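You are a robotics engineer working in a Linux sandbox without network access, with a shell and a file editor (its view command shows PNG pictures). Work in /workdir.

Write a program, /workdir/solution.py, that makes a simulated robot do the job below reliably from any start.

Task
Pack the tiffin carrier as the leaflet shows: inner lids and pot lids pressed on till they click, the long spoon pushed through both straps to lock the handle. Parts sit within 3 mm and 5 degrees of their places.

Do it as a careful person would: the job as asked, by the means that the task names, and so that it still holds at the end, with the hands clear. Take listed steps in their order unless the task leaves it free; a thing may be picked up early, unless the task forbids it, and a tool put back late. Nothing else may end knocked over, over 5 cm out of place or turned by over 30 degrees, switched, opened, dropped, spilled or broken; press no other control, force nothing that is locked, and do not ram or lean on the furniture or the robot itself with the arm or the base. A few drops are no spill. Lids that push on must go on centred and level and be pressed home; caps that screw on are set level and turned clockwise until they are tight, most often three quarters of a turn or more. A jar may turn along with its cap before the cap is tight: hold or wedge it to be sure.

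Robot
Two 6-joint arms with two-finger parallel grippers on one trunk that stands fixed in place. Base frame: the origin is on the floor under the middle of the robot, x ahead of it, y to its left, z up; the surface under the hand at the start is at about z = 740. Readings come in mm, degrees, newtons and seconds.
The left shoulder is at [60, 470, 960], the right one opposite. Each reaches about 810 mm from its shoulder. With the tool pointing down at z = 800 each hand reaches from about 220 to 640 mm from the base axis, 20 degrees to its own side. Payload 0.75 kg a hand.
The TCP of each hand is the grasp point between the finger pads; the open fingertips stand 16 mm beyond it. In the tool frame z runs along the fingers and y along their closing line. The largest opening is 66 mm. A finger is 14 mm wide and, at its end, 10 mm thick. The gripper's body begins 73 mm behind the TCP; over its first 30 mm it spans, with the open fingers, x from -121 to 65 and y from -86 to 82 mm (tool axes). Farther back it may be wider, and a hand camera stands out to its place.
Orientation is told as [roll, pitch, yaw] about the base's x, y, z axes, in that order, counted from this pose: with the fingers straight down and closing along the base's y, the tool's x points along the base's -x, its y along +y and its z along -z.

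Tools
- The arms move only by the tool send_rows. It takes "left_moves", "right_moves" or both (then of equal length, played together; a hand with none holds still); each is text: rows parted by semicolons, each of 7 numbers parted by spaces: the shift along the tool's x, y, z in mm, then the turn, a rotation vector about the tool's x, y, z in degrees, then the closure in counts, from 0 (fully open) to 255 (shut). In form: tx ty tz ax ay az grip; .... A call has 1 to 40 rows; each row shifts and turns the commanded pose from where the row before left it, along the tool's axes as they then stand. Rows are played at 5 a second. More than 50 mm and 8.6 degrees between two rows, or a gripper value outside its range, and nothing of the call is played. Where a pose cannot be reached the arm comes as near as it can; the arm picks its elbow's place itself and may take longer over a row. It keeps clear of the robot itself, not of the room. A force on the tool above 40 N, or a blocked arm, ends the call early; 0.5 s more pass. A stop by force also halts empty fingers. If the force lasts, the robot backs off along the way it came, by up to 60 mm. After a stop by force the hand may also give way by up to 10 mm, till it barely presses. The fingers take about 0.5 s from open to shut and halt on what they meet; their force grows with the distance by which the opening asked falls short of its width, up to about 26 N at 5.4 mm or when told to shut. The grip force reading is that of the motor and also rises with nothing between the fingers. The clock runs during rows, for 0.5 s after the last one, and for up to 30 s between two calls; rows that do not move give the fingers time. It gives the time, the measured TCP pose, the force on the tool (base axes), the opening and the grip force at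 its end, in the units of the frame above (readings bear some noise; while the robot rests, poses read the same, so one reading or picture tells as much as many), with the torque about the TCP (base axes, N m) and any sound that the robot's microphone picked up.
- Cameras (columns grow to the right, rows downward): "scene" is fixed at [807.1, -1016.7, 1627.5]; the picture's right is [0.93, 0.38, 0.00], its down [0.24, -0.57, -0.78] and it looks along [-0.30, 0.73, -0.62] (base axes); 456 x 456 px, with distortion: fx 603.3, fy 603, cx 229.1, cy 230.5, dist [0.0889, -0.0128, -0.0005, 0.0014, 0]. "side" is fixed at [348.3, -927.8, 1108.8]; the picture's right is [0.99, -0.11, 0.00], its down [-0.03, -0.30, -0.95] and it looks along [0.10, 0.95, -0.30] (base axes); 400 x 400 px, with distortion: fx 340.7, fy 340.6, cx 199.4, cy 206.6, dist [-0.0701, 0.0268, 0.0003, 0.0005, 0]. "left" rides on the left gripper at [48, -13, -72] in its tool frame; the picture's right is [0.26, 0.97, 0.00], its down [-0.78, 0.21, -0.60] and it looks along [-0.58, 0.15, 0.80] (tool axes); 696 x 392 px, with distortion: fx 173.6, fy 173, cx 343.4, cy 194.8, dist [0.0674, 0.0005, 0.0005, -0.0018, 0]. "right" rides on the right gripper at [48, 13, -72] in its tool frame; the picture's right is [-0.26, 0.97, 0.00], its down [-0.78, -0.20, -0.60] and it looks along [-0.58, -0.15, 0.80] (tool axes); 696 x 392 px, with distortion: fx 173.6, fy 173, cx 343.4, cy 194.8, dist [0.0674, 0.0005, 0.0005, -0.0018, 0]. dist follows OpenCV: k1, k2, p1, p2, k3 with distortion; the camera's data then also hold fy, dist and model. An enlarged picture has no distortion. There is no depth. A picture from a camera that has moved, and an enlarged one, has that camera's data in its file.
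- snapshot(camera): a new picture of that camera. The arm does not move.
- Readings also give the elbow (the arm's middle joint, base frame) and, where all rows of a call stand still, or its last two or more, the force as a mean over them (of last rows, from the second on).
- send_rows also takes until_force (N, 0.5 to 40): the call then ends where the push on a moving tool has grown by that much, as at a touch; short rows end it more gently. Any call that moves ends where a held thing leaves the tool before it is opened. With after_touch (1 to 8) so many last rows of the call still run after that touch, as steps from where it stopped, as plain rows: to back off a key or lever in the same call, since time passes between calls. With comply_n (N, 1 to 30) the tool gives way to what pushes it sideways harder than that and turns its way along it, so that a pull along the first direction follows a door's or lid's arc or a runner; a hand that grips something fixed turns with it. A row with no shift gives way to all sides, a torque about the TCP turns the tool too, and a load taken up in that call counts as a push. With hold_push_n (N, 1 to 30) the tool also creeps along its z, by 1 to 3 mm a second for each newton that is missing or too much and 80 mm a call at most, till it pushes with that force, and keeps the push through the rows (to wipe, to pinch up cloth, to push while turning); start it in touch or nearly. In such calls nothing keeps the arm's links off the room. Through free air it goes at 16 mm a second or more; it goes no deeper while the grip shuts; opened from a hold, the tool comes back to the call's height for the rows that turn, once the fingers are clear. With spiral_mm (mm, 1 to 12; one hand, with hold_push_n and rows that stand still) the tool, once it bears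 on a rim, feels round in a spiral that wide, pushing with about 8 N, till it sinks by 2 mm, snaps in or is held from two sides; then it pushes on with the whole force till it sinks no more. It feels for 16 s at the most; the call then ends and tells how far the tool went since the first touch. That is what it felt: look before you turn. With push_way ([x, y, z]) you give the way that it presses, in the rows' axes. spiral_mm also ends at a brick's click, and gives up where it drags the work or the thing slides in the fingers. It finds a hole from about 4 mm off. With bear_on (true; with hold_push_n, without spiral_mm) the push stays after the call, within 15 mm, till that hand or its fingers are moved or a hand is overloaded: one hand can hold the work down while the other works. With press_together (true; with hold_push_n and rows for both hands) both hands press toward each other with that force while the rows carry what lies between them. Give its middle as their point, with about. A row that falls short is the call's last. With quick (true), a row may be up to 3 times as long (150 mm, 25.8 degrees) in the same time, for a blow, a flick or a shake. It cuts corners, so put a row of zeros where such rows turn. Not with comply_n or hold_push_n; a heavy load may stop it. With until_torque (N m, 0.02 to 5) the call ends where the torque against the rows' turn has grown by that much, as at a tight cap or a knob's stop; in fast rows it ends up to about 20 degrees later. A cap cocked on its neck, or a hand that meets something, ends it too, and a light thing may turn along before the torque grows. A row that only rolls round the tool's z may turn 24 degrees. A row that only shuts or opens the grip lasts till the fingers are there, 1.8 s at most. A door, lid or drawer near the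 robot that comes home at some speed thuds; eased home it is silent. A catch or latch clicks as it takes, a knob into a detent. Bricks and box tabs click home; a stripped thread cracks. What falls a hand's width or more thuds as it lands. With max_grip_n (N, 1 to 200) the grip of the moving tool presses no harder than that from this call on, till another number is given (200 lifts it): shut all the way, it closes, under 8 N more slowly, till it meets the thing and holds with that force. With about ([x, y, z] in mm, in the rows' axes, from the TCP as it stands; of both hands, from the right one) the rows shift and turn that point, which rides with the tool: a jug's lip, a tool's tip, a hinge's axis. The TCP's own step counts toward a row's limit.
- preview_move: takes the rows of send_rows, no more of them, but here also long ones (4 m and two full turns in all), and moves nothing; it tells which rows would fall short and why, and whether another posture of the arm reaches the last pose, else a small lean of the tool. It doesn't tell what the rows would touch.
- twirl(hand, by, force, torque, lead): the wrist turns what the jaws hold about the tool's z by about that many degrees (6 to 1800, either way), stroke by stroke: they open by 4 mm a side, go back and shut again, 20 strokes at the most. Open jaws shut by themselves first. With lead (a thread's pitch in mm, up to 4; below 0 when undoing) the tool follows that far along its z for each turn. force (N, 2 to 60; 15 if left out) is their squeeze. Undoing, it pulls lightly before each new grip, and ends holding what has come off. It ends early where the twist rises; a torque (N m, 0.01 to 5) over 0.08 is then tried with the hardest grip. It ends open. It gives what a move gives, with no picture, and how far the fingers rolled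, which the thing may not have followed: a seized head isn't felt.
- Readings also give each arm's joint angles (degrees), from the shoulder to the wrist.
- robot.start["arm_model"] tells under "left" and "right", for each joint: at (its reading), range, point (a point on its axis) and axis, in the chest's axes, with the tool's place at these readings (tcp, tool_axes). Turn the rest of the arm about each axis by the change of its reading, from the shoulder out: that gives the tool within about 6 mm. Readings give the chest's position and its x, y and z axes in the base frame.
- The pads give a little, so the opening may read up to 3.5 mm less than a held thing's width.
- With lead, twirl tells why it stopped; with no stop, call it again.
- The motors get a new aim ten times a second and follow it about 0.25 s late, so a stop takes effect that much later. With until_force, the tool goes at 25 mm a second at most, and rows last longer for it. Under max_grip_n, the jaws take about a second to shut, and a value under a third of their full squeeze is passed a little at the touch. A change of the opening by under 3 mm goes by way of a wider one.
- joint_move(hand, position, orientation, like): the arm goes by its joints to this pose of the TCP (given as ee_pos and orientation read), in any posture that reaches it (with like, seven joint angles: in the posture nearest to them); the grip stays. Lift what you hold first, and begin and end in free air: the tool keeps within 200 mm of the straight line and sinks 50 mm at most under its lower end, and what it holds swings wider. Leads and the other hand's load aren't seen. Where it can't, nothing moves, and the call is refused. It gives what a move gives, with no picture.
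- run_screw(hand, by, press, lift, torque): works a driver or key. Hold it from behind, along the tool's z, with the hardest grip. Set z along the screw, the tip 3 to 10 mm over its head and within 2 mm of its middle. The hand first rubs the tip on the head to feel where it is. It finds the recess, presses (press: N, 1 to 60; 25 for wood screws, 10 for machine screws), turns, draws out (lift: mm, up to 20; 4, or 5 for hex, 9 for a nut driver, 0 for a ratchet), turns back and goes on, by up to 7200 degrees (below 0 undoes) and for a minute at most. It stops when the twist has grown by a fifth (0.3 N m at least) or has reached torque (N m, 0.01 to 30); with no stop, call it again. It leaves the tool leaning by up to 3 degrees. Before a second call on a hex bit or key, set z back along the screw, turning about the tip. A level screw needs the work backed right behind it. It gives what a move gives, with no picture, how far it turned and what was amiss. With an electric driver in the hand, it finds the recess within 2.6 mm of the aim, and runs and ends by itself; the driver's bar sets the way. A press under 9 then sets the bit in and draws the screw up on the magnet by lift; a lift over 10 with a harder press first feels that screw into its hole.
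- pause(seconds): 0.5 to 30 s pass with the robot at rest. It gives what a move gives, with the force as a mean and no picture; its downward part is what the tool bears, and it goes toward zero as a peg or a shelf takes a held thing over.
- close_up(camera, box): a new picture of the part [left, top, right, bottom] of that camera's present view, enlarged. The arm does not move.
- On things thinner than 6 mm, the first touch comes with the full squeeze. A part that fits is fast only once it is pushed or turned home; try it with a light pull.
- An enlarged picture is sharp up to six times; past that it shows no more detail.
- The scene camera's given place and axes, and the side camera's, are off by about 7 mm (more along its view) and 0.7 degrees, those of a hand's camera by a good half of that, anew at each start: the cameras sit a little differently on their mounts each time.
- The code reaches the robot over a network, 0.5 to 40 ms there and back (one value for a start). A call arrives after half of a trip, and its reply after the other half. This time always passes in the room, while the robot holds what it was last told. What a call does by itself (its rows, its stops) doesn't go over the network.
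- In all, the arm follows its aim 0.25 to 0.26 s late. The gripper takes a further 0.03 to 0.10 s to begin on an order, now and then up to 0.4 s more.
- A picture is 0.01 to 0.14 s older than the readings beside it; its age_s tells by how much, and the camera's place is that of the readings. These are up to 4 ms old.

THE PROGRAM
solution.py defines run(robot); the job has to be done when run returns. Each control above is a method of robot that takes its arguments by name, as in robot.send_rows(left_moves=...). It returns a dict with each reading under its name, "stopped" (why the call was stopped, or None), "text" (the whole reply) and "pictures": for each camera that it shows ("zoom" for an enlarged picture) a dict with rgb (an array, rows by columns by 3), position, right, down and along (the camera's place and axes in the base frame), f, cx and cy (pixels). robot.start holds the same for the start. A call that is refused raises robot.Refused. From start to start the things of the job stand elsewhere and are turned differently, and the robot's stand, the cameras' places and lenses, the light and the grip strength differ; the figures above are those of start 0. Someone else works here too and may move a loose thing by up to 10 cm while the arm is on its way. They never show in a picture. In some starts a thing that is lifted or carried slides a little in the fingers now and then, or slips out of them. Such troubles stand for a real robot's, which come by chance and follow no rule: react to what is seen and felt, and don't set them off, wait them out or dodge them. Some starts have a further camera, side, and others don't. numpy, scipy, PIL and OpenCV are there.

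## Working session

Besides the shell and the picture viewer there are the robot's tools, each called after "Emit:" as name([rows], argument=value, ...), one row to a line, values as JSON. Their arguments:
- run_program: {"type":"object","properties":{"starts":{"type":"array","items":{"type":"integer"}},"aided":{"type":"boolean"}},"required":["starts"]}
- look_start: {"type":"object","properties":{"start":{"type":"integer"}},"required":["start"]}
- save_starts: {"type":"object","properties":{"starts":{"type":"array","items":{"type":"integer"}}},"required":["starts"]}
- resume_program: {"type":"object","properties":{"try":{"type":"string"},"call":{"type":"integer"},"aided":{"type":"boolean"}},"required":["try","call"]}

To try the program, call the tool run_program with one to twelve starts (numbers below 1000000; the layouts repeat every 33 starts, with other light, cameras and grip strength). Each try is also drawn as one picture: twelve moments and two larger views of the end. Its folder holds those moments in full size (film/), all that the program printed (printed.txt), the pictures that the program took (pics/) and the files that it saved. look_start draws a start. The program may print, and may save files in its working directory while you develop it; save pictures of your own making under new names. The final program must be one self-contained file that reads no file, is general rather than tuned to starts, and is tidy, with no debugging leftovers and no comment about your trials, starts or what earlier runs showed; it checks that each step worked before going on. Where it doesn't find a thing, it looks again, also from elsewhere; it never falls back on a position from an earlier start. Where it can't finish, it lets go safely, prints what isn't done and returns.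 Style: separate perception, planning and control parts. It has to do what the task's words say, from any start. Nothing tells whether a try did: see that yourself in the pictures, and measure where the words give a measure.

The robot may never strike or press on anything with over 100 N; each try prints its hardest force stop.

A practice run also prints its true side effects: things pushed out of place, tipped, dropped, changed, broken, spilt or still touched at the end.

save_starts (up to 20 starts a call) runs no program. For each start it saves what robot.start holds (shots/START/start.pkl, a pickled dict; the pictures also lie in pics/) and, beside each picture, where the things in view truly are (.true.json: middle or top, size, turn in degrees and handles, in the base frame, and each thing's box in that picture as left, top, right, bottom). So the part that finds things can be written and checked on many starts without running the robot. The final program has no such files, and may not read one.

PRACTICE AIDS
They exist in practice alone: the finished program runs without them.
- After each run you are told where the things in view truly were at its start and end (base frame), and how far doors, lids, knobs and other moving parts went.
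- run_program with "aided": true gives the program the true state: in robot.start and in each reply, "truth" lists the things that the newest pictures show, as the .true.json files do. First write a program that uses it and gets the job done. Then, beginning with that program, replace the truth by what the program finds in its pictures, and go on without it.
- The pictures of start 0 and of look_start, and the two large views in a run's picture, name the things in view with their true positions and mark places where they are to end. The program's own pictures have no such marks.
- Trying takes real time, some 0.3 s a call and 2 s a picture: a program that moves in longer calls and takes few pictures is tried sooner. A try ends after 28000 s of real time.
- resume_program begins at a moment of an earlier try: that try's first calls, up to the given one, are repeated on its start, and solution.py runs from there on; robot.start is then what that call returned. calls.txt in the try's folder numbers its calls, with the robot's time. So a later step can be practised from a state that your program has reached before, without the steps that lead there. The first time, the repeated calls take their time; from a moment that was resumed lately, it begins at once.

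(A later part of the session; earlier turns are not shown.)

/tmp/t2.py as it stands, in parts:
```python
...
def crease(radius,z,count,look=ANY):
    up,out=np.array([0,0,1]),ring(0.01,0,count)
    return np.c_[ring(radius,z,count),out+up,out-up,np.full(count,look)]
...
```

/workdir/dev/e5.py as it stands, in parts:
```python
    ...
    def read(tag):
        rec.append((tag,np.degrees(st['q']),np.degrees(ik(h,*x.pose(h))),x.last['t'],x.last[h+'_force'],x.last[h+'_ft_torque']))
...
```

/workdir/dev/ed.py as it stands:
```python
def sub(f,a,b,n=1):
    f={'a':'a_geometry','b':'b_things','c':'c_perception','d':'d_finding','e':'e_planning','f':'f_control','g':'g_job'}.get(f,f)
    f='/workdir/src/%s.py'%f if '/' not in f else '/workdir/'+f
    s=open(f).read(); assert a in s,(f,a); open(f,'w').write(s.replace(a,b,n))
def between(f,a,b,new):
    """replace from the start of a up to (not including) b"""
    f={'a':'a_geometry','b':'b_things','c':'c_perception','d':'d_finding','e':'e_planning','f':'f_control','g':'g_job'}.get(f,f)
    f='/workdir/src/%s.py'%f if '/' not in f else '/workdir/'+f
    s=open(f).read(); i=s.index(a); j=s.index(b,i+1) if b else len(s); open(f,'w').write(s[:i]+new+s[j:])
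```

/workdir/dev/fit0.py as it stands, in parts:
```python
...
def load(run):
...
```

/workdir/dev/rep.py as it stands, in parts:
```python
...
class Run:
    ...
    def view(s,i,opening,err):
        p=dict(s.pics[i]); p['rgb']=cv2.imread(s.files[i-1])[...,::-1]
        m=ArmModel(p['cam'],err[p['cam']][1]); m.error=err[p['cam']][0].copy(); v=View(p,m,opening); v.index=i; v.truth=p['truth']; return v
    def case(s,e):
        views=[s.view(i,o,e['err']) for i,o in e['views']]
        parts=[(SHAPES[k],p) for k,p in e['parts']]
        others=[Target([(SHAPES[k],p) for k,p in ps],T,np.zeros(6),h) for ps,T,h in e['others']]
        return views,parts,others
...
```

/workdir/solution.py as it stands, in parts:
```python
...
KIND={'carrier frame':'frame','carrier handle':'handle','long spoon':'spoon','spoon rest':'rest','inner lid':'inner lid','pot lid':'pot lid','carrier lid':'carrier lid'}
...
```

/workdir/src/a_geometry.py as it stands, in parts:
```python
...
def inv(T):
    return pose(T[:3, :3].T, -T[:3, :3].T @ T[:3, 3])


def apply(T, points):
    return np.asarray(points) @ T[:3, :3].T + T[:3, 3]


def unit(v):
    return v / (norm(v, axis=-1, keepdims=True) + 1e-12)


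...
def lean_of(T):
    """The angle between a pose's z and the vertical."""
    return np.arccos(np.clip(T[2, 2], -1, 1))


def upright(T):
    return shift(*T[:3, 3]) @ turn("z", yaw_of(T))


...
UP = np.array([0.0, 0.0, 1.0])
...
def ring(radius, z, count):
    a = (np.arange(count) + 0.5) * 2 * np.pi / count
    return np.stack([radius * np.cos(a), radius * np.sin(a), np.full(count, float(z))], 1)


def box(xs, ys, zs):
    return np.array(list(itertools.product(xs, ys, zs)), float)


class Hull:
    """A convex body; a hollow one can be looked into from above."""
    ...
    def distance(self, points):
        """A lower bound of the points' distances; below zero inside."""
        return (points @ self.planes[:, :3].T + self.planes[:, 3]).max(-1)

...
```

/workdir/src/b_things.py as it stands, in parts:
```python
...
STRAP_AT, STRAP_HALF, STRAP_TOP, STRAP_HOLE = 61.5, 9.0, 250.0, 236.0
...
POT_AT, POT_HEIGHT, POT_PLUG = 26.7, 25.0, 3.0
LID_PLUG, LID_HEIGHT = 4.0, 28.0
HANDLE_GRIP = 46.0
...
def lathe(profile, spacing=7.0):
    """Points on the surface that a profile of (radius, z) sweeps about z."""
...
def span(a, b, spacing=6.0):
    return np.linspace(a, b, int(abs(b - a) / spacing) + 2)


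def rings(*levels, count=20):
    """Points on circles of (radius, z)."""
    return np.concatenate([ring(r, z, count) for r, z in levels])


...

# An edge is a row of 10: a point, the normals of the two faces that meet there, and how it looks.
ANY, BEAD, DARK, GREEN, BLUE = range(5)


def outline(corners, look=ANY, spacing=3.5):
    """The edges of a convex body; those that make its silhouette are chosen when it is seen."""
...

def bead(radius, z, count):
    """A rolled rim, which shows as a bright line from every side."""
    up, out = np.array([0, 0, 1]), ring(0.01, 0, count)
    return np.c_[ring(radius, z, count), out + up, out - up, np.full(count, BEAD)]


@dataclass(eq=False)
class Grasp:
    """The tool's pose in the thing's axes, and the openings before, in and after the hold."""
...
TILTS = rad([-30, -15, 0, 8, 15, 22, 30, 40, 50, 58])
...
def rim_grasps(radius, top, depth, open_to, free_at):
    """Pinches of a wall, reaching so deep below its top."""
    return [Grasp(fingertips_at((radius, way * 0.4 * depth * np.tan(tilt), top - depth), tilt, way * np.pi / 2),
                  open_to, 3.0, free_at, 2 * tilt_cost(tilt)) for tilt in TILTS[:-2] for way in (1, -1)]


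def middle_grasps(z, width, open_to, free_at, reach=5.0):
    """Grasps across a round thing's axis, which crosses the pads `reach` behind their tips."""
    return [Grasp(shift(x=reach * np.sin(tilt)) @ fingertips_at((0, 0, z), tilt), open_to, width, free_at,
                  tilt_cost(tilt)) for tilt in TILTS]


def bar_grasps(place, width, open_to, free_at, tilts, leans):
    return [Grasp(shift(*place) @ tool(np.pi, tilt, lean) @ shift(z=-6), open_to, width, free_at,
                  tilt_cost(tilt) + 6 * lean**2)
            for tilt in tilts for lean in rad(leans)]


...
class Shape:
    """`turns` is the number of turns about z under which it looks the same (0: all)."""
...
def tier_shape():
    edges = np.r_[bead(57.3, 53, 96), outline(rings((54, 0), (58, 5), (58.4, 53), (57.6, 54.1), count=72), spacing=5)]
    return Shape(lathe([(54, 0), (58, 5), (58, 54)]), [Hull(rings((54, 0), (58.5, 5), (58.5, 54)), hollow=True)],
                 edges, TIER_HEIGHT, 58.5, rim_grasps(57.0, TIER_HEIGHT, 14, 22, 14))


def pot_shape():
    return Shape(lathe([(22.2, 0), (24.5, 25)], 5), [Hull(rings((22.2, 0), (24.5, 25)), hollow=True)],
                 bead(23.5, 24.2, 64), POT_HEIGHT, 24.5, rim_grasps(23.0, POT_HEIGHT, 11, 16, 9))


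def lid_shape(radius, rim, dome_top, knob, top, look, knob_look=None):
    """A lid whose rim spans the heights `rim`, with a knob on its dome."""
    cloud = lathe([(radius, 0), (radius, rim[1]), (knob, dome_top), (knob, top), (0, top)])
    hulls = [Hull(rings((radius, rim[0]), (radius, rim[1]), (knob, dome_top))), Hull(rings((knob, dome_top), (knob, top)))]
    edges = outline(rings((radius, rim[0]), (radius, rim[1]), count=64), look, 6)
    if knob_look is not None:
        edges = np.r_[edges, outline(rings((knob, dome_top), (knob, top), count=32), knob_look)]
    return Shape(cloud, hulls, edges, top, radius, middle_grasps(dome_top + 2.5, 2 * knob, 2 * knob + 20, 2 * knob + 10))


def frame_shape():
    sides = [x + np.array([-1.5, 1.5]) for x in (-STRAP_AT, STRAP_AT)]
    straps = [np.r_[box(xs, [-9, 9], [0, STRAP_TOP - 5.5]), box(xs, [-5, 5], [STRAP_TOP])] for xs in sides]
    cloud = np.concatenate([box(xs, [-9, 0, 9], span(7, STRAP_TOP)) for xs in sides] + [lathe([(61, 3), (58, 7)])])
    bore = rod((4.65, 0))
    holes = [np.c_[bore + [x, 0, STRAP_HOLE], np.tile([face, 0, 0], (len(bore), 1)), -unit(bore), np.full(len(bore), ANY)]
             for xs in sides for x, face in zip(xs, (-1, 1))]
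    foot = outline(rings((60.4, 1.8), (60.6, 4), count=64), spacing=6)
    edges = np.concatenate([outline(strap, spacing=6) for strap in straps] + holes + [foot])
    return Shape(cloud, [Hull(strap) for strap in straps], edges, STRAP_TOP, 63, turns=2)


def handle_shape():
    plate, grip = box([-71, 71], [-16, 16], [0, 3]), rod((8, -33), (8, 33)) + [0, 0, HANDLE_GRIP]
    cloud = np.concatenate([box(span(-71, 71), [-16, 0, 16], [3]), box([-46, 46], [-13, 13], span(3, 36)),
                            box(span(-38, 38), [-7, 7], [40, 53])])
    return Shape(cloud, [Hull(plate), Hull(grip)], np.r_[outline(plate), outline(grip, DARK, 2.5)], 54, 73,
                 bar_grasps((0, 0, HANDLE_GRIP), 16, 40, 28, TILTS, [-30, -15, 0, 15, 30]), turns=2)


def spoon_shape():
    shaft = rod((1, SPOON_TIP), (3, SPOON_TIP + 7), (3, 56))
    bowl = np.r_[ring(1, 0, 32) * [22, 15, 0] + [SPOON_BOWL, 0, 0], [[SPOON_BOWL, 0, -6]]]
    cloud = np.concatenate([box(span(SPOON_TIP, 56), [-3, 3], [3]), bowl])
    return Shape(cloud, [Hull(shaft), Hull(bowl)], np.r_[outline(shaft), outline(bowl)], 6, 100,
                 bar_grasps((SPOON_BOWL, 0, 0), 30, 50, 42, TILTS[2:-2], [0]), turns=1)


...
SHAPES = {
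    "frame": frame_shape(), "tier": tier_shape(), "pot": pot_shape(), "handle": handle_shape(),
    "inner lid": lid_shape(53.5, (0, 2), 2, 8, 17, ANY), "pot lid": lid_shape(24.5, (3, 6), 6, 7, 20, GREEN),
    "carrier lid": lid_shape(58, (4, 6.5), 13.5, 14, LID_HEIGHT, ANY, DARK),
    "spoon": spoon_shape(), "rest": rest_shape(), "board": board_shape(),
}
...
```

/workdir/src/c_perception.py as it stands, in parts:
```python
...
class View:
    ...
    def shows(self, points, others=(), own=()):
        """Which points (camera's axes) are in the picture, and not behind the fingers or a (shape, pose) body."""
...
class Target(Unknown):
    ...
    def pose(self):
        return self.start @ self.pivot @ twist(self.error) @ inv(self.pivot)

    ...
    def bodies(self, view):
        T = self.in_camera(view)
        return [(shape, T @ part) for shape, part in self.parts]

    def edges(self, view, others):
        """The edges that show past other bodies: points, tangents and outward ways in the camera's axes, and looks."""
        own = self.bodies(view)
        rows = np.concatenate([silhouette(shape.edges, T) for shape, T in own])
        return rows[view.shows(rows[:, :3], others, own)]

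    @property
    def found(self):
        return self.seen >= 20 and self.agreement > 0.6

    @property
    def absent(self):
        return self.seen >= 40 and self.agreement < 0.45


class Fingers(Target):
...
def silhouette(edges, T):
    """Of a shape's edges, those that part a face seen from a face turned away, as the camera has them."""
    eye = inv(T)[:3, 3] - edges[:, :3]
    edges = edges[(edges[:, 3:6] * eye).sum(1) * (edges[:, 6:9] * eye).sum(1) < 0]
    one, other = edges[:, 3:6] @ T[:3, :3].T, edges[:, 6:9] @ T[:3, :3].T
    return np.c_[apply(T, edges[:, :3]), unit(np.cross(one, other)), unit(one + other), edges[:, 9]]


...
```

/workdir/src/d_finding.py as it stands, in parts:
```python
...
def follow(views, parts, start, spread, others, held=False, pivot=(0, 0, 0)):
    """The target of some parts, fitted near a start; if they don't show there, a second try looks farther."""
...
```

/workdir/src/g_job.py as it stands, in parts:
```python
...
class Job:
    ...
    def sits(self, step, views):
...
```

View /tmp/m.png

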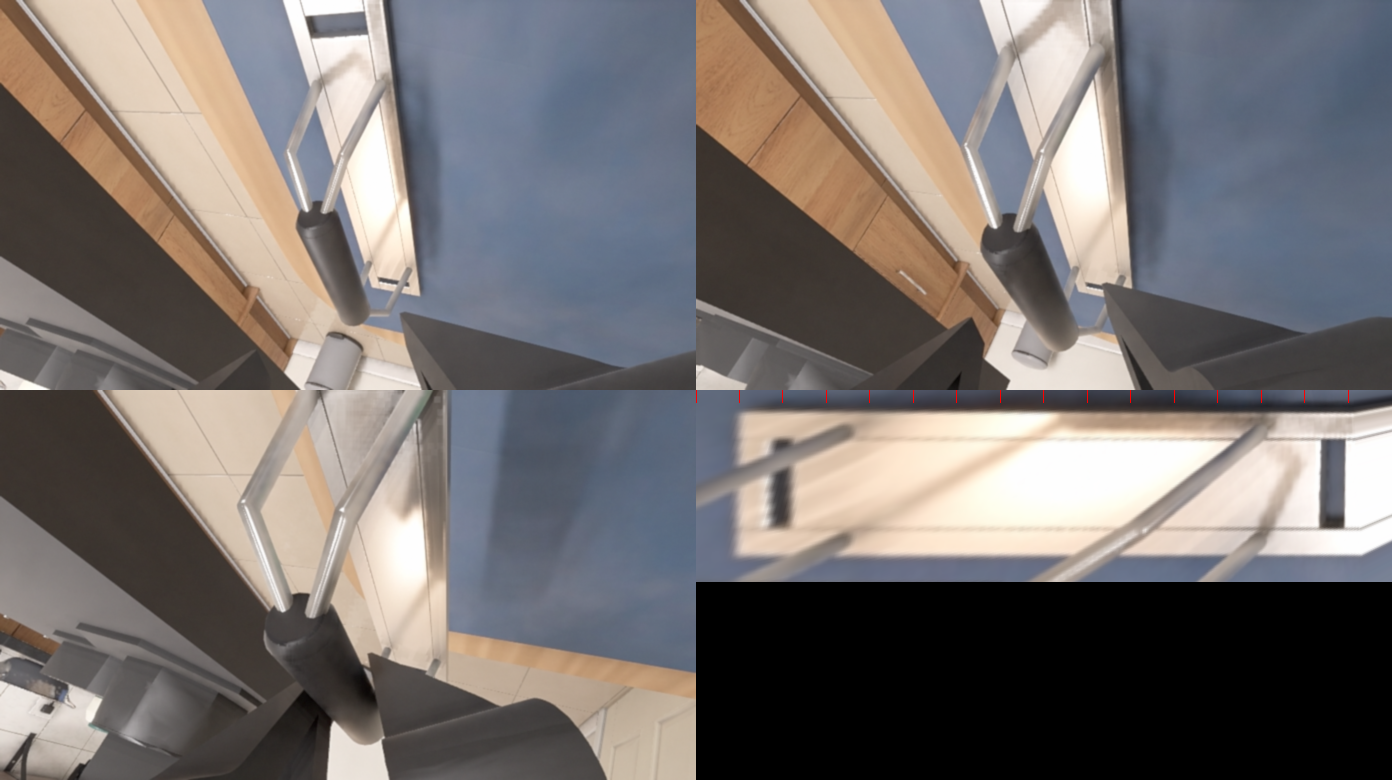

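```bash
cd /workdir; sed -n 3,22p runs/021_start4/log.txt | cut -c1-170 | grep -v "rasam tier("; grep -n -E "^ *(5[2-6])\b" runs/021_start4/calls.txt | cut -c1-330; python3 - <<'E'
exec(open('/workdir/dev/rep.py').read().split("if __name__")[0])
r=Run('021_start4')
for i,p in r.pics.items():
    if 16<i<22: print(i,p['read']['t'],p['read']['right_joint angles'],p['read']['right_ee_pos'],p['read']['right_force'])
import pickle
st=pickle.load(open('shots/0/start.pkl','rb')); print([j['range'] for j in st['arm_model']['right']['joints']] if 'joints' in st['arm_model']['right'] else st['arm_model']['right'])
E
```

```text
[37 58] == pick rice tier right rating 4 tilt 39 heading 29>60 
[48 100]      glide (-0.8 0.2 -1.5)
[49 101]    grasp: seen-survey (1.3 -0.8 1.2) tool err (1.4 -0.1 1.0) width 3.8 147/93 273/87
[51 105]    !! stopped in row 9 (right hand): the arm was blocked; the commanded pose is now the measured one None
[51 105]    MISHAP stopped in row 9 (right hand): the arm was blocked; the commanded pose is now the measured one 
[52 107]    put down at (622.2 -190.4 750.0)
[53 108]    !! stopped in row 4 (right hand): the arm was blocked; the commanded pose is now the measured one None
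[53 108]    MISHAP stopped in row 4 (right hand): the arm was blocked; the commanded pose is now the measured one 
[53 108]    put down at (622.2 -190.4 750.0)
[58 115]      glide (0.8 0.1 -0.9)
[59 117]      bear 5 n1 (0.3 -0.2 2.0) F (-2.7 -1.6 9.0)
[97 175] survey missing [] board (517.8 121.2) l(1.1 -0.2 0.2 -3.1 -2.2 0.5)(-5.7 6.4 4.0) r(-0.9 -0.3 0.2 2.4 -2.4 0.1)(0.7 0.9 2.9)
[97 175] == pick rice tier right rating 6 tilt 39 heading 0>60 
[108 207]      glide (0.5 0.2 0.0)
[109 208]    grasp: seen-survey (0.9 0.1 0.9) tool err (-1.6 0.3 0.9) width 3.5 103/66 1753/85 161/91 300/81
[112 212]    lifted hand(4.4 4.4 -2.9)(3.6 -1.3 -0.4) lean 3.8/3 w 3.6 102/65
[115 217]    align rel (-128.2 -1.2 73.7) ERR(-1.2 0.7 2.7) hand(-0.0 0.3 -0.7)(0.0 0.4 -0.3) lean 0.6/1 fr (473.2 119.4 750.0) 0.1 -93.3 204/79 29/100
[118 220]    align rel (-35.3 -0.7 65.9) ERR(-0.3 -0.7 1.9) hand(-0.1 -0.3 -0.2)(-0.2 0.1 0.1) lean 0.4/0 fr (473.1 120.6 750.6) 0.0 -92.1 206/76 44/88
[123 226]    align rel (-1.2 -0.1 16.5) ERR(-1.2 -0.1 1.5) hand(0.2 0.6 -0.2)(0.6 -0.2 -0.1) lean 0.7/1 fr (474.7 120.4 750.9) 0.1 -90.9 210/72 60/90
52:52 106.8 s send_rows
53:53 108.1 s send_rows
54:54 110.6 s send_rows
55:55 110.6 s close_up
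56:56 112.4 s send_rows
17 93.2 [47.7, 46.1, 0.0, 64.4, -20.2, 36.2, 28.2] [528.2, -15.8, 860.8] [-3.6, -3.8, 1.4]
18 93.2 [47.7, 46.1, 0.0, 64.4, -20.2, 36.2, 28.2] [528.2, -15.8, 860.8] [-3.6, -3.8, 1.4]
19 95.5 [46.9, 55.3, 0.0, 54.0, -20.8, 35.5, 28.0] [555.9, -1.1, 826.2] [-5.1, -4.3, 1.0]
20 110.6 [39.2, 50.6, 0.0, 55.7, -36.8, 49.8, 59.5] [619.4, -131.9, 867.3] [3.7, 2.4, -6.0]
21 126.8 [4.9, -26.7, 0.0, 112.6, -1.8, 95.3, 3.7] [273.3, -458.2, 1076.5] [2.7, 1.1, 0.8]
{'at': [40.0, 4.68, 0.0, 88.84, 0.11, 87.3, 39.63], 'range': [[-175.0, 175.0], [-104.0, 70.0], [0.0, 0.0], [2.0, 178.0], [-175.0, 175.0], [-105.0, 126.0], [-175.0, 175.0]], 'point': [[60.0, -470.0, -48.0], [60.0, -470.0, 0.0], [60.0, -470.0, 0.0], [124.2, -416.1, 294.1], [277.1, -287.8, 281.8], [353.6, -223.6, 275.7], [352.3, -224.5, 171.0]], 'axis': [[0.0, 0.0, 1.0], [-0.6428, 0.7661, 0.0], [0.0, 0.0, 0.0], [-0.6428, 0.7661, 0.0], [0.7646, 0.6416, -0.0615], [-0.6427, 0.7661, 0.002], [-0.0123, -0.0078, -0.9999]], 'slides': [False, False, False, False, False, False, False], 'tcp': [351.2, -225.2, 76.0], 'tool_axes': [[-0.9999, -0.0056, 0.0116], [-0.0057, 1.0, -0.0077], [-0.0115, -0.0077, -0.9999]]}
```

View /workdir/runs/021_start4/film.png

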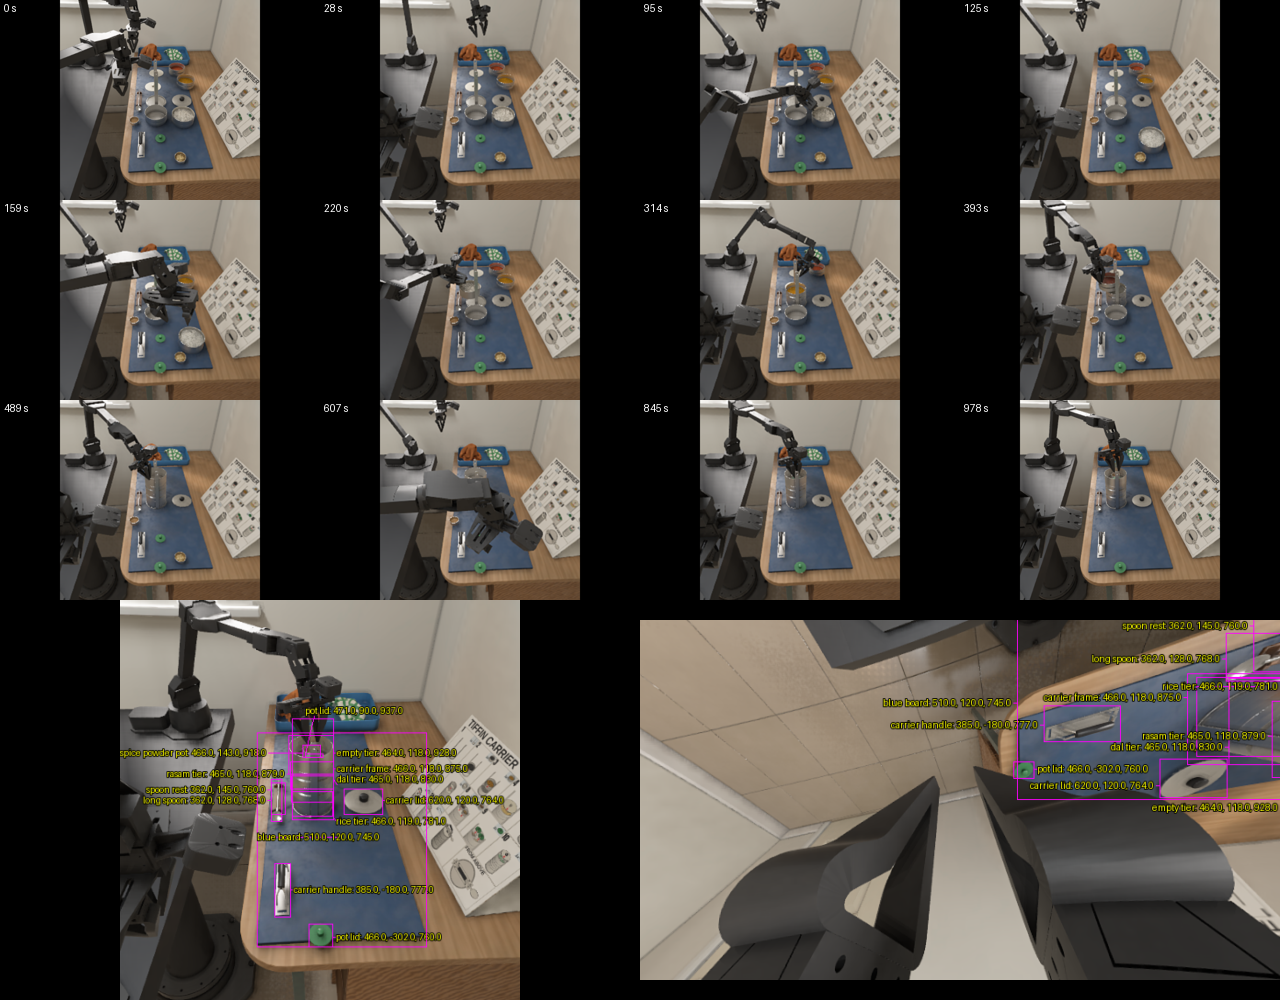

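```bash
cd /workdir; for s in 0 18 4; do echo "-- $s"; awk '/== pick/{n=$5" "$6" "$7} /glide/{g=$4" "$5" "$6} /put down/{n="PD"} /bear/{if(g!=""){printf "%s | g%s", n, g; g=""} else printf "      "; $1="";$2="";$3=""; print} /inspect/{$1="";$2="";print "     "$0}' runs/021_start$s/log.txt | cut -c1-130 | sed 's/  */ /g' | grep -v "n9" | head -${1:-34}; done
```

```text
-- 0
rice tier right | g(-0.3 -2.2 -1.2) 5 n1 (-0.1 -0.8 -0.1) F (-1.5 -2.3 12.0)
 inspect True (0.5 0.4 -0.8) 0.1 TRUE(1.0 -0.0 0.0) tilt 0 frame (415.0 20.0) -90.0 276/94 474/87
dal tier left | g(1.8 -0.3 0.2) 5 n1 (-1.0 1.2 -0.4) F (1.8 -0.3 9.0)
 inspect True (-0.1 -0.6 0.4) 0.3 TRUE(-0.3 -0.8 0.0) tilt 0 frame (415.0 20.0) -90.0 416/93 438/84
inner lid left | g(-0.8 -0.7 -0.1) 5 n1 (-0.7 0.1 2.4) F (0.4 0.1 15.7)
 2 n1 (-0.4 -0.9 4.0) F (-2.7 3.6 -3.3)
 inspect True (-0.6 -1.4 1.5) 1.7 TRUE(1.9 -0.3 0.5) tilt 0 frame (415.0 20.0) -90.0 636/83 198/85
rasam tier left | g(1.0 0.7 -2.2) 5 n1 (-1.0 1.0 -1.2) F (0.3 -1.8 12.3)
 inspect True (0.6 0.5 0.8) 0.6 TRUE(0.6 -0.7 0.0) tilt 0 frame (415.0 20.0) -90.0 727/76 492/78
inner lid left | g(-0.1 -0.9 0.9) 5 n1 (-0.1 1.0 1.6) F (-1.0 1.6 7.6)
 2 n1 (-0.2 0.3 1.5) F (0.2 0.0 -4.0)
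 inspect True (-0.1 -1.2 1.2) 0.5 TRUE(1.8 -1.2 0.5) tilt 0 frame (415.0 20.0) -90.0 857/67 136/97
empty tier right | g(-0.5 0.0 -0.3) 5 n1 (-1.2 -0.2 3.9) F (1.9 1.8 14.9)
 inspect False (0.0 -2.5 0.6) 0.1 TRUE(-0.4 -3.7 0.0) tilt 0 frame (415.0 20.0) -90.0 944/68 390/77
 inspect True (0.1 -2.2 1.6) 0.1 TRUE(-0.4 -2.8 0.0) tilt 0 frame (415.0 20.0) -90.0 96/95 224/89 347/64 231/90
PD | g(-0.5 -0.5 -0.5) 5 n1 (-0.5 0.6 1.9) F (-1.7 -0.6 15.0)
cashew pot right | g(0.5 0.2 0.7) 5 n1 (-0.9 0.9 1.4) F (-0.3 1.8 12.3)
 inspect True (1.2 2.0 0.2) 0.4 TRUE(1.0 0.2 -0.4) tilt 0 frame (415.0 20.0) -90.0 716/65 146/91
spice pot right | g(-0.0 -1.1 -0.4) 5 n1 (1.1 -0.4 1.0) F (0.8 1.9 12.8)
 inspect True (-0.8 1.5 -0.2) 0.4 TRUE(-1.0 -0.4 -0.6) tilt 0 frame (415.0 20.0) -90.0 487/91 256/100
pot lid right | g(-1.2 0.1 0.2) 5 n1 (-1.5 1.2 4.8) F (1.5 4.1 13.5)
 9 n1 (-1.9 -1.7 1.8) F (6.0 6.3 16.6)
 2 n1 (-2.4 -2.2 2.5) F (-6.7 -6.4 -10.5)
 inspect False (1.1 -0.1 0.0) 2.6 TRUE(1.2 -1.2 -1.0) tilt 0 frame (417.0 17.0) -93.0 1181/68 176/91
 inspect True (1.3 0.7 -0.7) 0.8 TRUE(1.1 0.1 -1.0) tilt 0 frame (417.0 17.0) -93.0 28/100 94/100 191/73 95/100
pot lid right | g(-1.5 0.1 -0.3) 5 n1 (0.3 0.1 -0.5) F (1.2 1.3 11.1)
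 2 n1 (0.1 -0.6 -0.2) F (-1.9 -1.8 -2.3)
 inspect True (0.4 1.7 -0.7) 1.3 TRUE(0.1 0.4 -1.1) tilt 0 frame (417.0 17.0) -93.0 728/71 254/91
carrier lid left | g(-1.0 0.6 -2.0) 5 n1 (-1.3 -0.9 -1.7) F (1.9 -0.6 11.9)
 inspect True (0.8 -2.3 -1.8) 2.0 TRUE(-1.7 -3.7 -1.0) tilt 0 frame (417.0 17.0) -93.0 FAIL470/59 322/70
handle right rating | g(0.1 -0.5 4.1) 0 n1 (-0.7 -0.8 0.7) F (0.9 0.4 3.7)
 5 n1 (-0.1 0.5 16.4) F (0.7 1.6 20.0)
-- 18
rice tier right | g(-0.3 -0.7 0.4) 5 n1 (-0.6 -2.3 0.9) F (0.1 1.2 0.9)
 inspect True (0.4 -0.2 0.4) 0.5 TRUE(1.0 -0.0 -0.0) tilt 0 frame (414.0 -31.0) -90.0 203/91 523/81
dal tier left | g(-1.6 -0.7 1.3) 5 n1 (-2.5 -0.8 1.6) F (-0.8 -0.3 8.7)
 inspect True (1.3 -0.8 1.0) 0.5 TRUE(0.2 -1.1 -0.0) tilt 0 frame (414.0 -31.0) -90.0 406/86 486/86
inner lid left | g(-0.0 -0.6 -0.4) 5 n1 (-0.1 0.3 2.4) F (-1.1 2.7 12.8)
 2 n1 (0.0 0.1 2.5) F (-0.7 1.7 1.0)
 inspect True (1.2 -0.2 1.6) 0.5 TRUE(1.2 -1.1 0.5) tilt 0 frame (414.0 -31.0) -90.0 646/77 140/91
rasam tier left | g(0.6 -1.2 1.3) 5 n1 (-0.7 -0.8 2.5) F (0.6 -2.0 11.5)
 inspect True (1.1 -1.4 1.7) 0.3 TRUE(1.3 -2.3 -0.0) tilt 0 frame (414.0 -31.0) -90.0 486/66 430/90
inner lid left | g(-0.4 0.1 -1.9) 5 n1 (-0.2 0.1 1.7) F (1.8 -5.0 12.9)
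 2 n1 (-0.1 0.9 3.2) F (-0.7 0.9 -4.4)
 inspect True (0.6 -2.1 0.9) 2.4 TRUE(-1.0 -3.2 0.5) tilt 0 frame (414.0 -31.0) -90.0 694/86 186/83
empty tier right | g(-1.6 0.7 -0.8) 5 n1 (-1.3 -0.4 -2.0) F (0.0 0.7 13.8)
 inspect True (0.9 -1.1 -1.1) 0.2 TRUE(0.6 -0.8 0.0) tilt 0 frame (414.0 -31.0) -90.0 FAIL809/58 445/80
cashew pot right | g(-0.2 0.6 0.9) 5 n1 (-0.6 0.9 1.4) F (-0.5 0.3 14.3)
 inspect True (0.5 0.3 -0.3) 0.7 TRUE(1.0 -1.8 -0.6) tilt 0 frame (414.0 -31.0) -90.0 669/69 160/100
spice pot right | g(0.4 -0.6 -1.2) 5 n1 (1.5 -0.9 1.3) F (0.8 0.2 13.3)
 inspect True (-1.0 0.4 -0.4) 0.2 TRUE(-1.7 0.9 -0.6) tilt 0 frame (414.0 -31.0) -90.0 596/85 222/100
pot lid right | g(-0.2 -0.1 -0.7) 5 n1 (-0.6 -0.8 1.3) F (1.6 1.2 14.0)
 2 n1 (-0.6 -0.2 4.3) F (-0.5 -0.5 -1.2)
 inspect False (0.5 -0.3 0.5) 7.9 TRUE(2.0 0.6 -1.1) tilt 0 frame (414.0 -31.0) -90.0 1180/65 224/78
 inspect False (0.9 -0.0 2.5) 4.1 TRUE(1.8 0.5 -1.1) tilt 0 frame (414.0 -31.0) -90.0 FAIL13/53 77/92 328/77 71/97
 inspect False (-3.1 1.8 2.7) 7.5 TRUE(-0.6 2.6 -1.0) tilt 0 frame (414.0 -31.0) -90.0 FAIL6251/9 6962/60 47/70 114/69 172/8
-- 4
PD | g(0.8 0.1 -0.9) 5 n1 (0.3 -0.2 2.0) F (-2.7 -1.6 9.0)
rice tier right | g(-0.3 -1.2 -3.2) 5 n1 (-0.4 0.5 1.6) F (-3.0 -4.9 9.1)
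 inspect True (-1.0 1.1 -1.0) 0.5 TRUE(-1.1 -1.0 -0.0) tilt 0 frame (467.0 118.0) -88.0 264/93 719/90
dal tier left | g(-0.3 0.4 -0.6) 5 n1 (-0.4 1.8 1.3) F (1.6 0.3 11.9)
 inspect True (-0.2 -0.1 0.4) 0.4 TRUE(-1.3 -1.7 0.0) tilt 0 frame (467.0 118.0) -88.0 327/79 448/86
inner lid left | g(0.2 0.8 1.3) 5 n1 (0.5 1.1 1.6) F (-2.1 0.4 13.7)
 2 n1 (0.4 0.6 1.7) F (-0.6 0.0 -2.2)
 inspect True (-0.8 -1.4 1.6) 1.8 TRUE(-0.8 -1.6 0.5) tilt 0 frame (466.0 118.0) -88.0 508/88 168/85
rasam tier left | g(0.2 0.3 -0.7) 5 n1 (-0.6 0.2 0.8) F (-1.4 1.5 13.3)
 inspect True (0.2 -0.9 1.5) 0.5 TRUE(-0.9 -1.7 -0.0) tilt 0 frame (466.0 118.0) -88.0 518/64 362/85
inner lid left | g(1.2 0.1 -0.3) 5 n1 (-0.2 0.3 1.1) F (-0.8 0.1 14.3)
 2 n1 (0.2 -0.1 1.1) F (1.7 -0.5 -3.3)
 inspect True (-0.0 -0.5 1.2) 1.1 TRUE(-0.7 -2.1 0.5) tilt 0 frame (466.0 118.0) -88.0 813/79 141/90
empty tier left | g(0.6 0.2 0.4) 5 n1 (-1.2 0.2 -0.3) F (-0.8 0.5 11.2)
 inspect True (-0.4 -2.1 0.8) 0.3 TRUE(-0.4 -3.3 -0.0) tilt 0 frame (466.0 118.0) -88.0 602/62 354/87
PD | g(0.2 -0.2 1.7) 5 n1 (1.6 -0.2 4.5) F (-0.3 0.6 14.6)
PD | g(1.4 2.1 2.6) 5 n1 (2.1 -0.0 2.7) F (0.5 -0.4 11.8)
cashew pot left | g(1.0 0.1 -0.6) 5 n1 (0.1 0.8 1.3) F (1.5 -0.4 12.2)
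 inspect True (-2.1 1.0 -0.3) 0.4 TRUE(-1.7 0.7 -0.5) tilt 0 frame (466.0 118.0) -88.0 328/85 256/99
spice pot left | g(0.0 -0.8 0.2) 5 n1 (0.1 -1.2 4.9) F (0.1 -0.1 15.0)
 inspect True (1.4 0.8 1.0) 0.0 TRUE(0.2 -0.2 -0.6) tilt 0 frame (466.0 118.0) -88.0 766/67 94/100
PD | g(0.8 0.4 -0.7) 5 n1 (2.3 0.7 2.7) F (-0.6 -0.2 15.3)
pot lid left | g(-0.2 0.2 0.3) 5 n1 (-1.1 0.8 -0.8) F (0.2 -0.5 12.4)
 2 n1 (-0.6 0.2 0.0) F (-1.2 0.5 -2.5)
 inspect False (-2.5 -0.5 0.8) 2.5 TRUE(-2.0 -0.9 -1.1) tilt 0 frame (466.0 118.0) -88.0 725/70 216/95
 inspect False (-4.0 -1.0 4.1) 4.4 TRUE(-2.2 -0.6 -1.1) tilt 0 frame (466.0 118.0) -88.0 FAIL8/100 74/98 122/79 74/94
 inspect False (-0.3 1.0 4.9) 5.2 TRUE(1.6 1.8 -1.0) tilt 0 frame (466.0 118.0) -88.0 672/74 202/76
 inspect False (-0.5 1.5 5.2) 5.5 TRUE(1.9 2.7 -1.1) tilt 0 frame (466.0 118.0) -88.0 FAIL0/0 66/100 129/74 66/100
 inspect False (-1.5 1.3 6.5) 5.4 TRUE(1.9 1.9 -1.1) tilt 0 frame (466.0 118.0) -88.0 668/76 208/64
 inspect False (-1.7 1.0 6.5) 7.0 TRUE(2.7 2.4 -1.2) tilt 0 frame (466.0 118.0) -88.0 FAIL0/0 66/100 114/77 66/90
 inspect False (-1.1 1.9 5.4) 4.5 TRUE(1.3 2.5 -1.0) tilt 0 frame (466.0 118.0) -88.0 663/73 200/73
```

```bash
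cd /workdir; cat > dev/ev2.py <<'E'
# replay sits() (carrier + top thing) and compare the thing's offset from the frame's axis with the truth
exec(open('/workdir/dev/rep.py').read().split("if __name__")[0])
def variant(views,cparts,c,e,co):
    f=follow(views,cparts,c['start'],c['spread'],co,False,c['pivot']); return f
def measure(views,c,e,r):
    _,cp,co=r.case(c); f=variant(views,cp,c,e,co)
    _,parts,others=r.case(e); t=follow(views,parts,e['start'],e['spread'],others,False,e['pivot'])
    return f,t
if len(sys.argv)>1 and sys.argv[1].endswith('.py'): exec(open(sys.argv.pop(1)).read())
res={}
for name in sys.argv[1:]:
    r=Run(name)
    for (n,c),(m,e) in zip(r.fol,r.fol[1:]):
        if n==m and len(c['views'])==4 and not e['held'] and any(k=='frame' for k,_ in c['parts']) and len(e['parts'])==1 and e['start'][2,3]>752:
            kind=e['parts'][0][0]; views=r.case(c)[0]; tr=views[0].truth or []
            a=[t for t in tr if (KIND.get(t['name']) or t['name'].split()[-1])==kind]; b=[t for t in tr if t['name']=='carrier frame']
            if not a or not b: continue
            a=min(a,key=lambda t:norm(t['centre']-apply(e['start'],[0,0,SHAPES[kind].height/2]))); true=np.array(a['centre'])-[*b[0]['centre'][:2],750]
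            for lab,vs in (('all',views),('up',views[:2]),('out',views[2:])):
                f,t=measure(vs,c,e,r); F=f.pose(); hm=apply(t.pose(),[0,0,SHAPES[kind].height/2*(kind!='spoon')])
                d=upright(F)[:3,:3]@apply(inv(F),hm)
                res.setdefault((kind,lab),[]).append([*(d-true),100*t.agreement,100*f.agreement,f.seen,deg(lean_of(inv(F)@t.pose()))])
for k,v in sorted(res.items()):
    v=np.array(v); print(*k,len(v),'mean',v.mean(0).round(1).tolist(),'sd',v[:,:3].std(0).round(2).tolist(),'max',np.abs(v[:,[0,1,2,6]]).max(0),'min',v[:,3:6].min(0))
E
R="021_start0 021_start18 021_start4 021_start3"; export OMP_NUM_THREADS=1
(python3 dev/ev.py $R > /tmp/a.txt &  python3 dev/ev2.py $R > /tmp/b.txt; wait); cat /tmp/a.txt /tmp/b.txt
cat > /tmp/p.py <<'E'
exec(open('/workdir/dev/ed.py').read())
between('b','def bead(','@dataclass(eq=False)\nclass Grasp','''def crease(points, outwards, look=ANY):
    """A level edge that shows from every side, given its points and the way across it at each."""
    return np.c_[points, 0.01 * unit(outwards) + UP, 0.01 * unit(outwards) - UP, np.full(len(points), look)]


def rim(radius, z, count, look=ANY):
    return crease(ring(radius, z, count), ring(1, 0, count), look)


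''')
sub('b','''# An edge is a row of 10: a point, the normals of the two faces that meet there, and how it looks.
''','''# An edge is a row of 10: a point, the normals of the two faces that meet there, and how it looks
# (a bead is a rolled rim, which shows as a bright line).
''')
sub('b','bead(57.3, 53, 96)','rim(57.3, 53, 96, BEAD)')
between('b','def pot_shape','def frame_shape','''def pot_shape():
    edges = np.r_[rim(23.35, 24.1, 64, BEAD), outline(rings((21.7, 2), (24.3, 24), (23.6, 25.1), count=48))]
    return Shape(lathe([(22.2, 0), (24.5, 25)], 5), [Hull(rings((22.2, 0), (24.5, 25)), hollow=True)],
                 edges, POT_HEIGHT, 24.5, rim_grasps(23.0, POT_HEIGHT, 11, 16, 9))


def lid_shape(radius, low, high, dome_top, knob, top, look):
    """A lid whose rim spans the heights from low to high, with a knob on its dome."""
    cloud = lathe([(radius, 0), (radius, high), (knob, dome_top), (knob, top), (0, top)])
    hulls = [Hull(rings((radius, low), (radius, high), (knob, dome_top))), Hull(rings((knob, dome_top), (knob, top)))]
    edges = outline(rings((radius, low), (radius, high), count=64), look, 6)
    return Shape(cloud, hulls, edges, top, radius, middle_grasps(dome_top + 2.5, 2 * knob, 2 * knob + 20, 2 * knob + 10))


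def carrier_lid_shape():
    lid = lid_shape(58, LID_PLUG, 7, 13.5, 14, LID_HEIGHT, ANY)
    knob = outline(rings((14, 13.5), (14, 26), (12.4, 27.6), count=32), DARK, 2.5)
    return replace(lid, edges=np.r_[lid.edges, rim(58, 7, 64), knob[knob[:, 2] > 14]])


''')
between('b','    return Shape(cloud, [Hull(plate), Hull(grip)]','def spoon_shape','''    slots = [crease(box([x + side * 2.7], span(-9, 9, 2), [3]), np.array([[side, 0, 0]] * 11))
             for x in (-STRAP_AT, STRAP_AT) for side in (-1, 1)]
    return Shape(cloud, [Hull(plate), Hull(grip)], np.concatenate([outline(plate), outline(grip, DARK, 2.5), *slots]), 54, 73,
                 bar_grasps((17, 0, HANDLE_GRIP), 16, 40, 28, TILTS[2:-2], [-30, -15, 0, 15, 30]), turns=2)


''')
sub('b','''lid_shape(53.5, (0, 2), 2, 8, 17, ANY), "pot lid": lid_shape(24.5, (3, 6), 6, 7, 20, GREEN),
    "carrier lid": lid_shape(58, (4, 6.5), 13.5, 14, LID_HEIGHT, ANY, DARK),
    "spoon"''','''lid_shape(53.5, 0, 2, 2, 8, 17, ANY), "pot lid": lid_shape(24.5, POT_PLUG, 6, 6, 7, 20, GREEN),
    "carrier lid": carrier_lid_shape(), "spoon"''')
between('c','    def edges(self, view, others):\n        """The edges that show past','    @property\n    def found','''    def edges(self, view, others):
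        """The edges that show past other bodies: points, tangents and outward ways in the camera's axes, and looks.

        Where an edge lies against another body it is left out.
        """
        own = self.bodies(view)
        parts = [silhouette(shape.edges, T) for shape, T in own]
        rows, owners = np.concatenate(parts), np.repeat(np.arange(len(own)), [len(part) for part in parts])
        shown = view.shows(rows[:, :3], others, own)
        for k, (shape, T) in enumerate([*own, *others]):
            for hull in shape.hulls:
                shown[shown] = (owners[shown] == k) | (np.abs(hull.distance(apply(inv(T), rows[shown, :3]))) > 2.0)
        return rows[shown]

''')
E
python3 /tmp/p.py; (python3 dev/ev.py $R > /tmp/a.txt &  python3 dev/ev2.py $R > /tmp/b.txt; wait); echo NEW; cat /tmp/a.txt /tmp/b.txt
```

```text
tier 32 mean [-0.32, -0.22, 1.37, 87.51, 86.19, 186.94, 0.03] sd [1.55, 0.43, 1.32] max [7.1 1.1 4.5] min [72.9 63.7 15. ]
inner lid 16 mean [-0.99, 0.23, 1.7, 96.81, 88.84, 207.38, -1.22] sd [1.95, 0.96, 0.85] max [4.8 1.8 4.1] min [76.7 63.1 65. ]
pot 15 mean [-0.6, -1.04, 2.02, 97.81, 81.75, 225.8, -1.66] sd [1.5, 1.71, 1.41] max [2.8 3.5 5.6] min [93.2 60.5 38. ]
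pot lid 13 mean [0.2, 0.95, 2.44, 96.46, 79.52, 310.77, -1.4] sd [1.06, 1.48, 1.83] max [2.1 3.5 6.2] min [ 69.4  67.1 177. ]
carrier lid 2 mean [1.91, -1.84, -1.34, 67.02, 78.01, 170.5, -1.32] sd [0.21, 0.5, 0.21] max [2.1 2.3 1.5] min [ 60.7  69.1 165. ]
handle 2 mean [2.68, 0.37, -3.5, 93.4, 73.97, 193.0, 0.14] sd [0.0, 0.33, 0.09] max [2.7 0.7 3.6] min [ 93.1  69.1 188. ]
carrier lid all 1 mean [0.2, -1.4, -0.7, 70.5, 59.4, 470.0, 2.0] sd [0.0, 0.0, 0.0] max [0.2 1.4 0.7 2. ] min [ 70.5  59.4 470. ]
carrier lid out 1 mean [2.3, -4.3, -4.8, 80.4, 62.3, 350.0, 2.5] sd [0.0, 0.0, 0.0] max [2.3 4.3 4.8 2.5] min [ 80.4  62.3 350. ]
carrier lid up 1 mean [-1.1, -0.6, -2.8, 71.5, 63.4, 287.0, 4.0] sd [0.0, 0.0, 0.0] max [1.1 0.6 2.8 4. ] min [ 71.5  63.4 287. ]
inner lid all 8 mean [-0.2, 0.6, 0.8, 90.0, 81.9, 695.0, 1.3] sd [0.69, 0.89, 0.23] max [1.1 2.1 1.1 2.4] min [ 83.9  67.1 508. ]
inner lid out 8 mean [-0.6, 0.6, 0.9, 88.9, 82.1, 449.9, 1.2] sd [0.73, 1.01, 0.33] max [1.5 2.  1.5 2.4] min [ 79.1  63.2 318. ]
inner lid up 8 mean [0.4, 0.4, 1.1, 92.5, 93.2, 244.6, 0.6] sd [0.34, 1.07, 0.49] max [0.7 1.9 2.3 1.8] min [ 81.6  82.  188. ]
pot all 8 mean [0.7, -0.0, 0.4, 98.5, 78.4, 600.1, 0.5] sd [0.89, 0.47, 0.56] max [2.3 0.7 1.5 1.4] min [ 91.1  65.9 328. ]
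pot out 8 mean [-0.4, -0.1, 0.8, 75.8, 72.4, 404.5, 0.5] sd [2.37, 1.39, 1.42] max [6.5 2.7 4.1 1.6] min [  0.   54.6 229. ]
pot up 8 mean [0.6, 0.1, 0.3, 100.0, 93.2, 195.4, 0.4] sd [0.84, 0.53, 0.25] max [1.8 0.9 0.7 0.9] min [100.   82.3  99. ]
pot lid all 8 mean [-0.4, 1.4, 4.0, 77.0, 71.4, 847.2, 4.5] sd [1.61, 1.17, 2.95] max [3.8 2.9 7.8 7.9] min [ 44.5  65.9 663. ]
pot lid out 8 mean [-3.1, 1.8, 6.5, 73.5, 68.6, 513.6, 2.8] sd [2.98, 1.89, 3.38] max [ 6.5  4.2 11.3  6.5] min [ 51.3  65.7 455. ]
pot lid up 8 mean [-0.7, 0.9, 4.9, 92.8, 83.0, 332.1, 4.4] sd [1.89, 1.29, 3.09] max [5.2 2.7 8.5 7.5] min [ 74.2  71.1 189. ]
tier all 16 mean [0.4, 0.0, 0.5, 85.1, 78.7, 511.8, 0.3] sd [0.74, 0.54, 0.75] max [2.  1.3 1.7 0.6] min [ 77.9  59.  203. ]
tier out 16 mean [-0.4, -0.1, 0.7, 85.4, 75.8, 301.1, 0.5] sd [1.34, 0.7, 1.18] max [3.  1.4 2.7 1.4] min [ 74.2  54.9 104. ]
tier up 16 mean [-0.1, -0.2, 0.9, 87.3, 85.2, 211.1, 0.6] sd [1.25, 0.8, 1.78] max [3.5 2.5 5.4 2.7] min [81.2 66.3 91. ]
NEW
tier 32 mean [-0.12, -0.15, 1.33, 87.31, 91.18, 145.0, 0.02] sd [0.96, 0.5, 1.43] max [1.9 1.1 4.8] min [71.8 63.9 15. ]
inner lid 16 mean [-1.04, 0.17, 1.57, 97.08, 92.98, 183.56, -1.25] sd [1.88, 0.95, 0.77] max [4.8 1.7 3.3] min [76.7 84.5 36. ]
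pot 14 mean [0.12, -0.5, 1.44, 94.36, 90.74, 186.14, -0.88] sd [0.91, 0.84, 1.0] max [1.6 2.1 4.1] min [84.  60.5 38. ]
pot lid 14 mean [-0.16, 0.86, 2.25, 96.71, 81.81, 323.14, -1.37] sd [1.06, 1.31, 1.8] max [2.1 3.3 6.1] min [ 69.4  63.1 256. ]
carrier lid 2 mean [1.63, -0.82, 0.32, 82.3, 88.19, 138.0, -0.2] sd [0.17, 0.67, 0.39] max [1.8 1.5 0.7] min [ 81.9  85.7 126. ]
handle 2 mean [1.94, 2.55, -2.03, 93.4, 98.71, 111.0, 0.14] sd [0.03, 0.15, 0.1] max [2.  2.7 2.1] min [ 93.1  97.4 106. ]
carrier lid all 1 mean [-0.0, -0.9, 0.5, 81.3, 93.5, 246.0, 0.7] sd [0.0, 0.0, 0.0] max [0.  0.9 0.5 0.7] min [ 81.3  93.5 246. ]
carrier lid out 1 mean [1.4, -2.5, -0.6, 96.4, 92.2, 102.0, 1.7] sd [0.0, 0.0, 0.0] max [1.4 2.5 0.6 1.7] min [ 96.4  92.2 102. ]
carrier lid up 1 mean [-0.1, -0.8, 0.2, 88.1, 97.1, 139.0, 1.6] sd [0.0, 0.0, 0.0] max [0.1 0.8 0.2 1.6] min [ 88.1  97.1 139. ]
inner lid all 8 mean [-0.2, 0.6, 0.8, 90.0, 85.5, 603.1, 1.3] sd [0.66, 0.88, 0.22] max [1.1 2.1 1.1 2.3] min [ 83.9  72.1 484. ]
inner lid out 8 mean [-0.6, 0.6, 0.9, 88.9, 88.3, 366.0, 1.2] sd [0.7, 1.0, 0.31] max [1.6 2.  1.5 2.4] min [ 79.1  73.9 296. ]
inner lid up 8 mean [0.4, 0.4, 1.1, 92.5, 93.6, 237.6, 0.6] sd [0.34, 1.07, 0.5] max [0.8 1.9 2.3 1.8] min [ 81.6  83.8 188. ]
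pot all 8 mean [0.7, -0.1, 0.5, 97.3, 88.2, 482.1, 0.8] sd [0.81, 0.42, 0.35] max [2.1 0.6 1.  1.7] min [ 93.8  78.3 294. ]
pot out 8 mean [-0.6, 0.3, 1.1, 82.8, 85.5, 285.2, 0.7] sd [2.32, 1.22, 1.72] max [6.6 3.4 5.1 1.8] min [ 26.9  73.  195. ]
pot up 8 mean [0.6, 0.0, 0.4, 98.3, 93.7, 195.8, 0.8] sd [0.73, 0.52, 0.36] max [1.8 0.9 1.1 1.7] min [96.3 88.9 99. ]
pot lid all 8 mean [-0.5, 1.5, 4.1, 77.0, 82.2, 758.5, 4.2] sd [1.73, 1.2, 2.91] max [4.3 2.9 7.9 7.3] min [ 44.5  72.7 480. ]
pot lid out 8 mean [-3.5, 1.9, 6.9, 73.4, 81.6, 437.6, 2.9] sd [2.82, 1.94, 3.37] max [ 6.5  4.3 11.2  6.5] min [ 51.3  76.8 290. ]
pot lid up 8 mean [-0.7, 1.0, 5.0, 93.8, 87.2, 321.2, 4.1] sd [1.98, 1.41, 2.9] max [5.2 2.9 8.2 7.5] min [ 74.2  77.5 188. ]
tier all 16 mean [0.5, -0.0, 1.2, 87.3, 86.0, 362.9, 0.5] sd [0.78, 0.54, 1.84] max [2.  1.3 5.4 1. ] min [ 77.4  67.4 199. ]
tier out 16 mean [0.0, -0.0, 0.6, 88.1, 84.5, 195.1, 0.6] sd [1.37, 0.76, 1.33] max [3.1 1.7 2.6 1.7] min [ 75.9  56.9 102. ]
tier up 16 mean [0.1, -0.0, 1.3, 89.3, 90.7, 156.3, 0.6] sd [0.87, 0.5, 0.74] max [1.9 1.1 2.7 2.7] min [81.7 79.  91. ]
```

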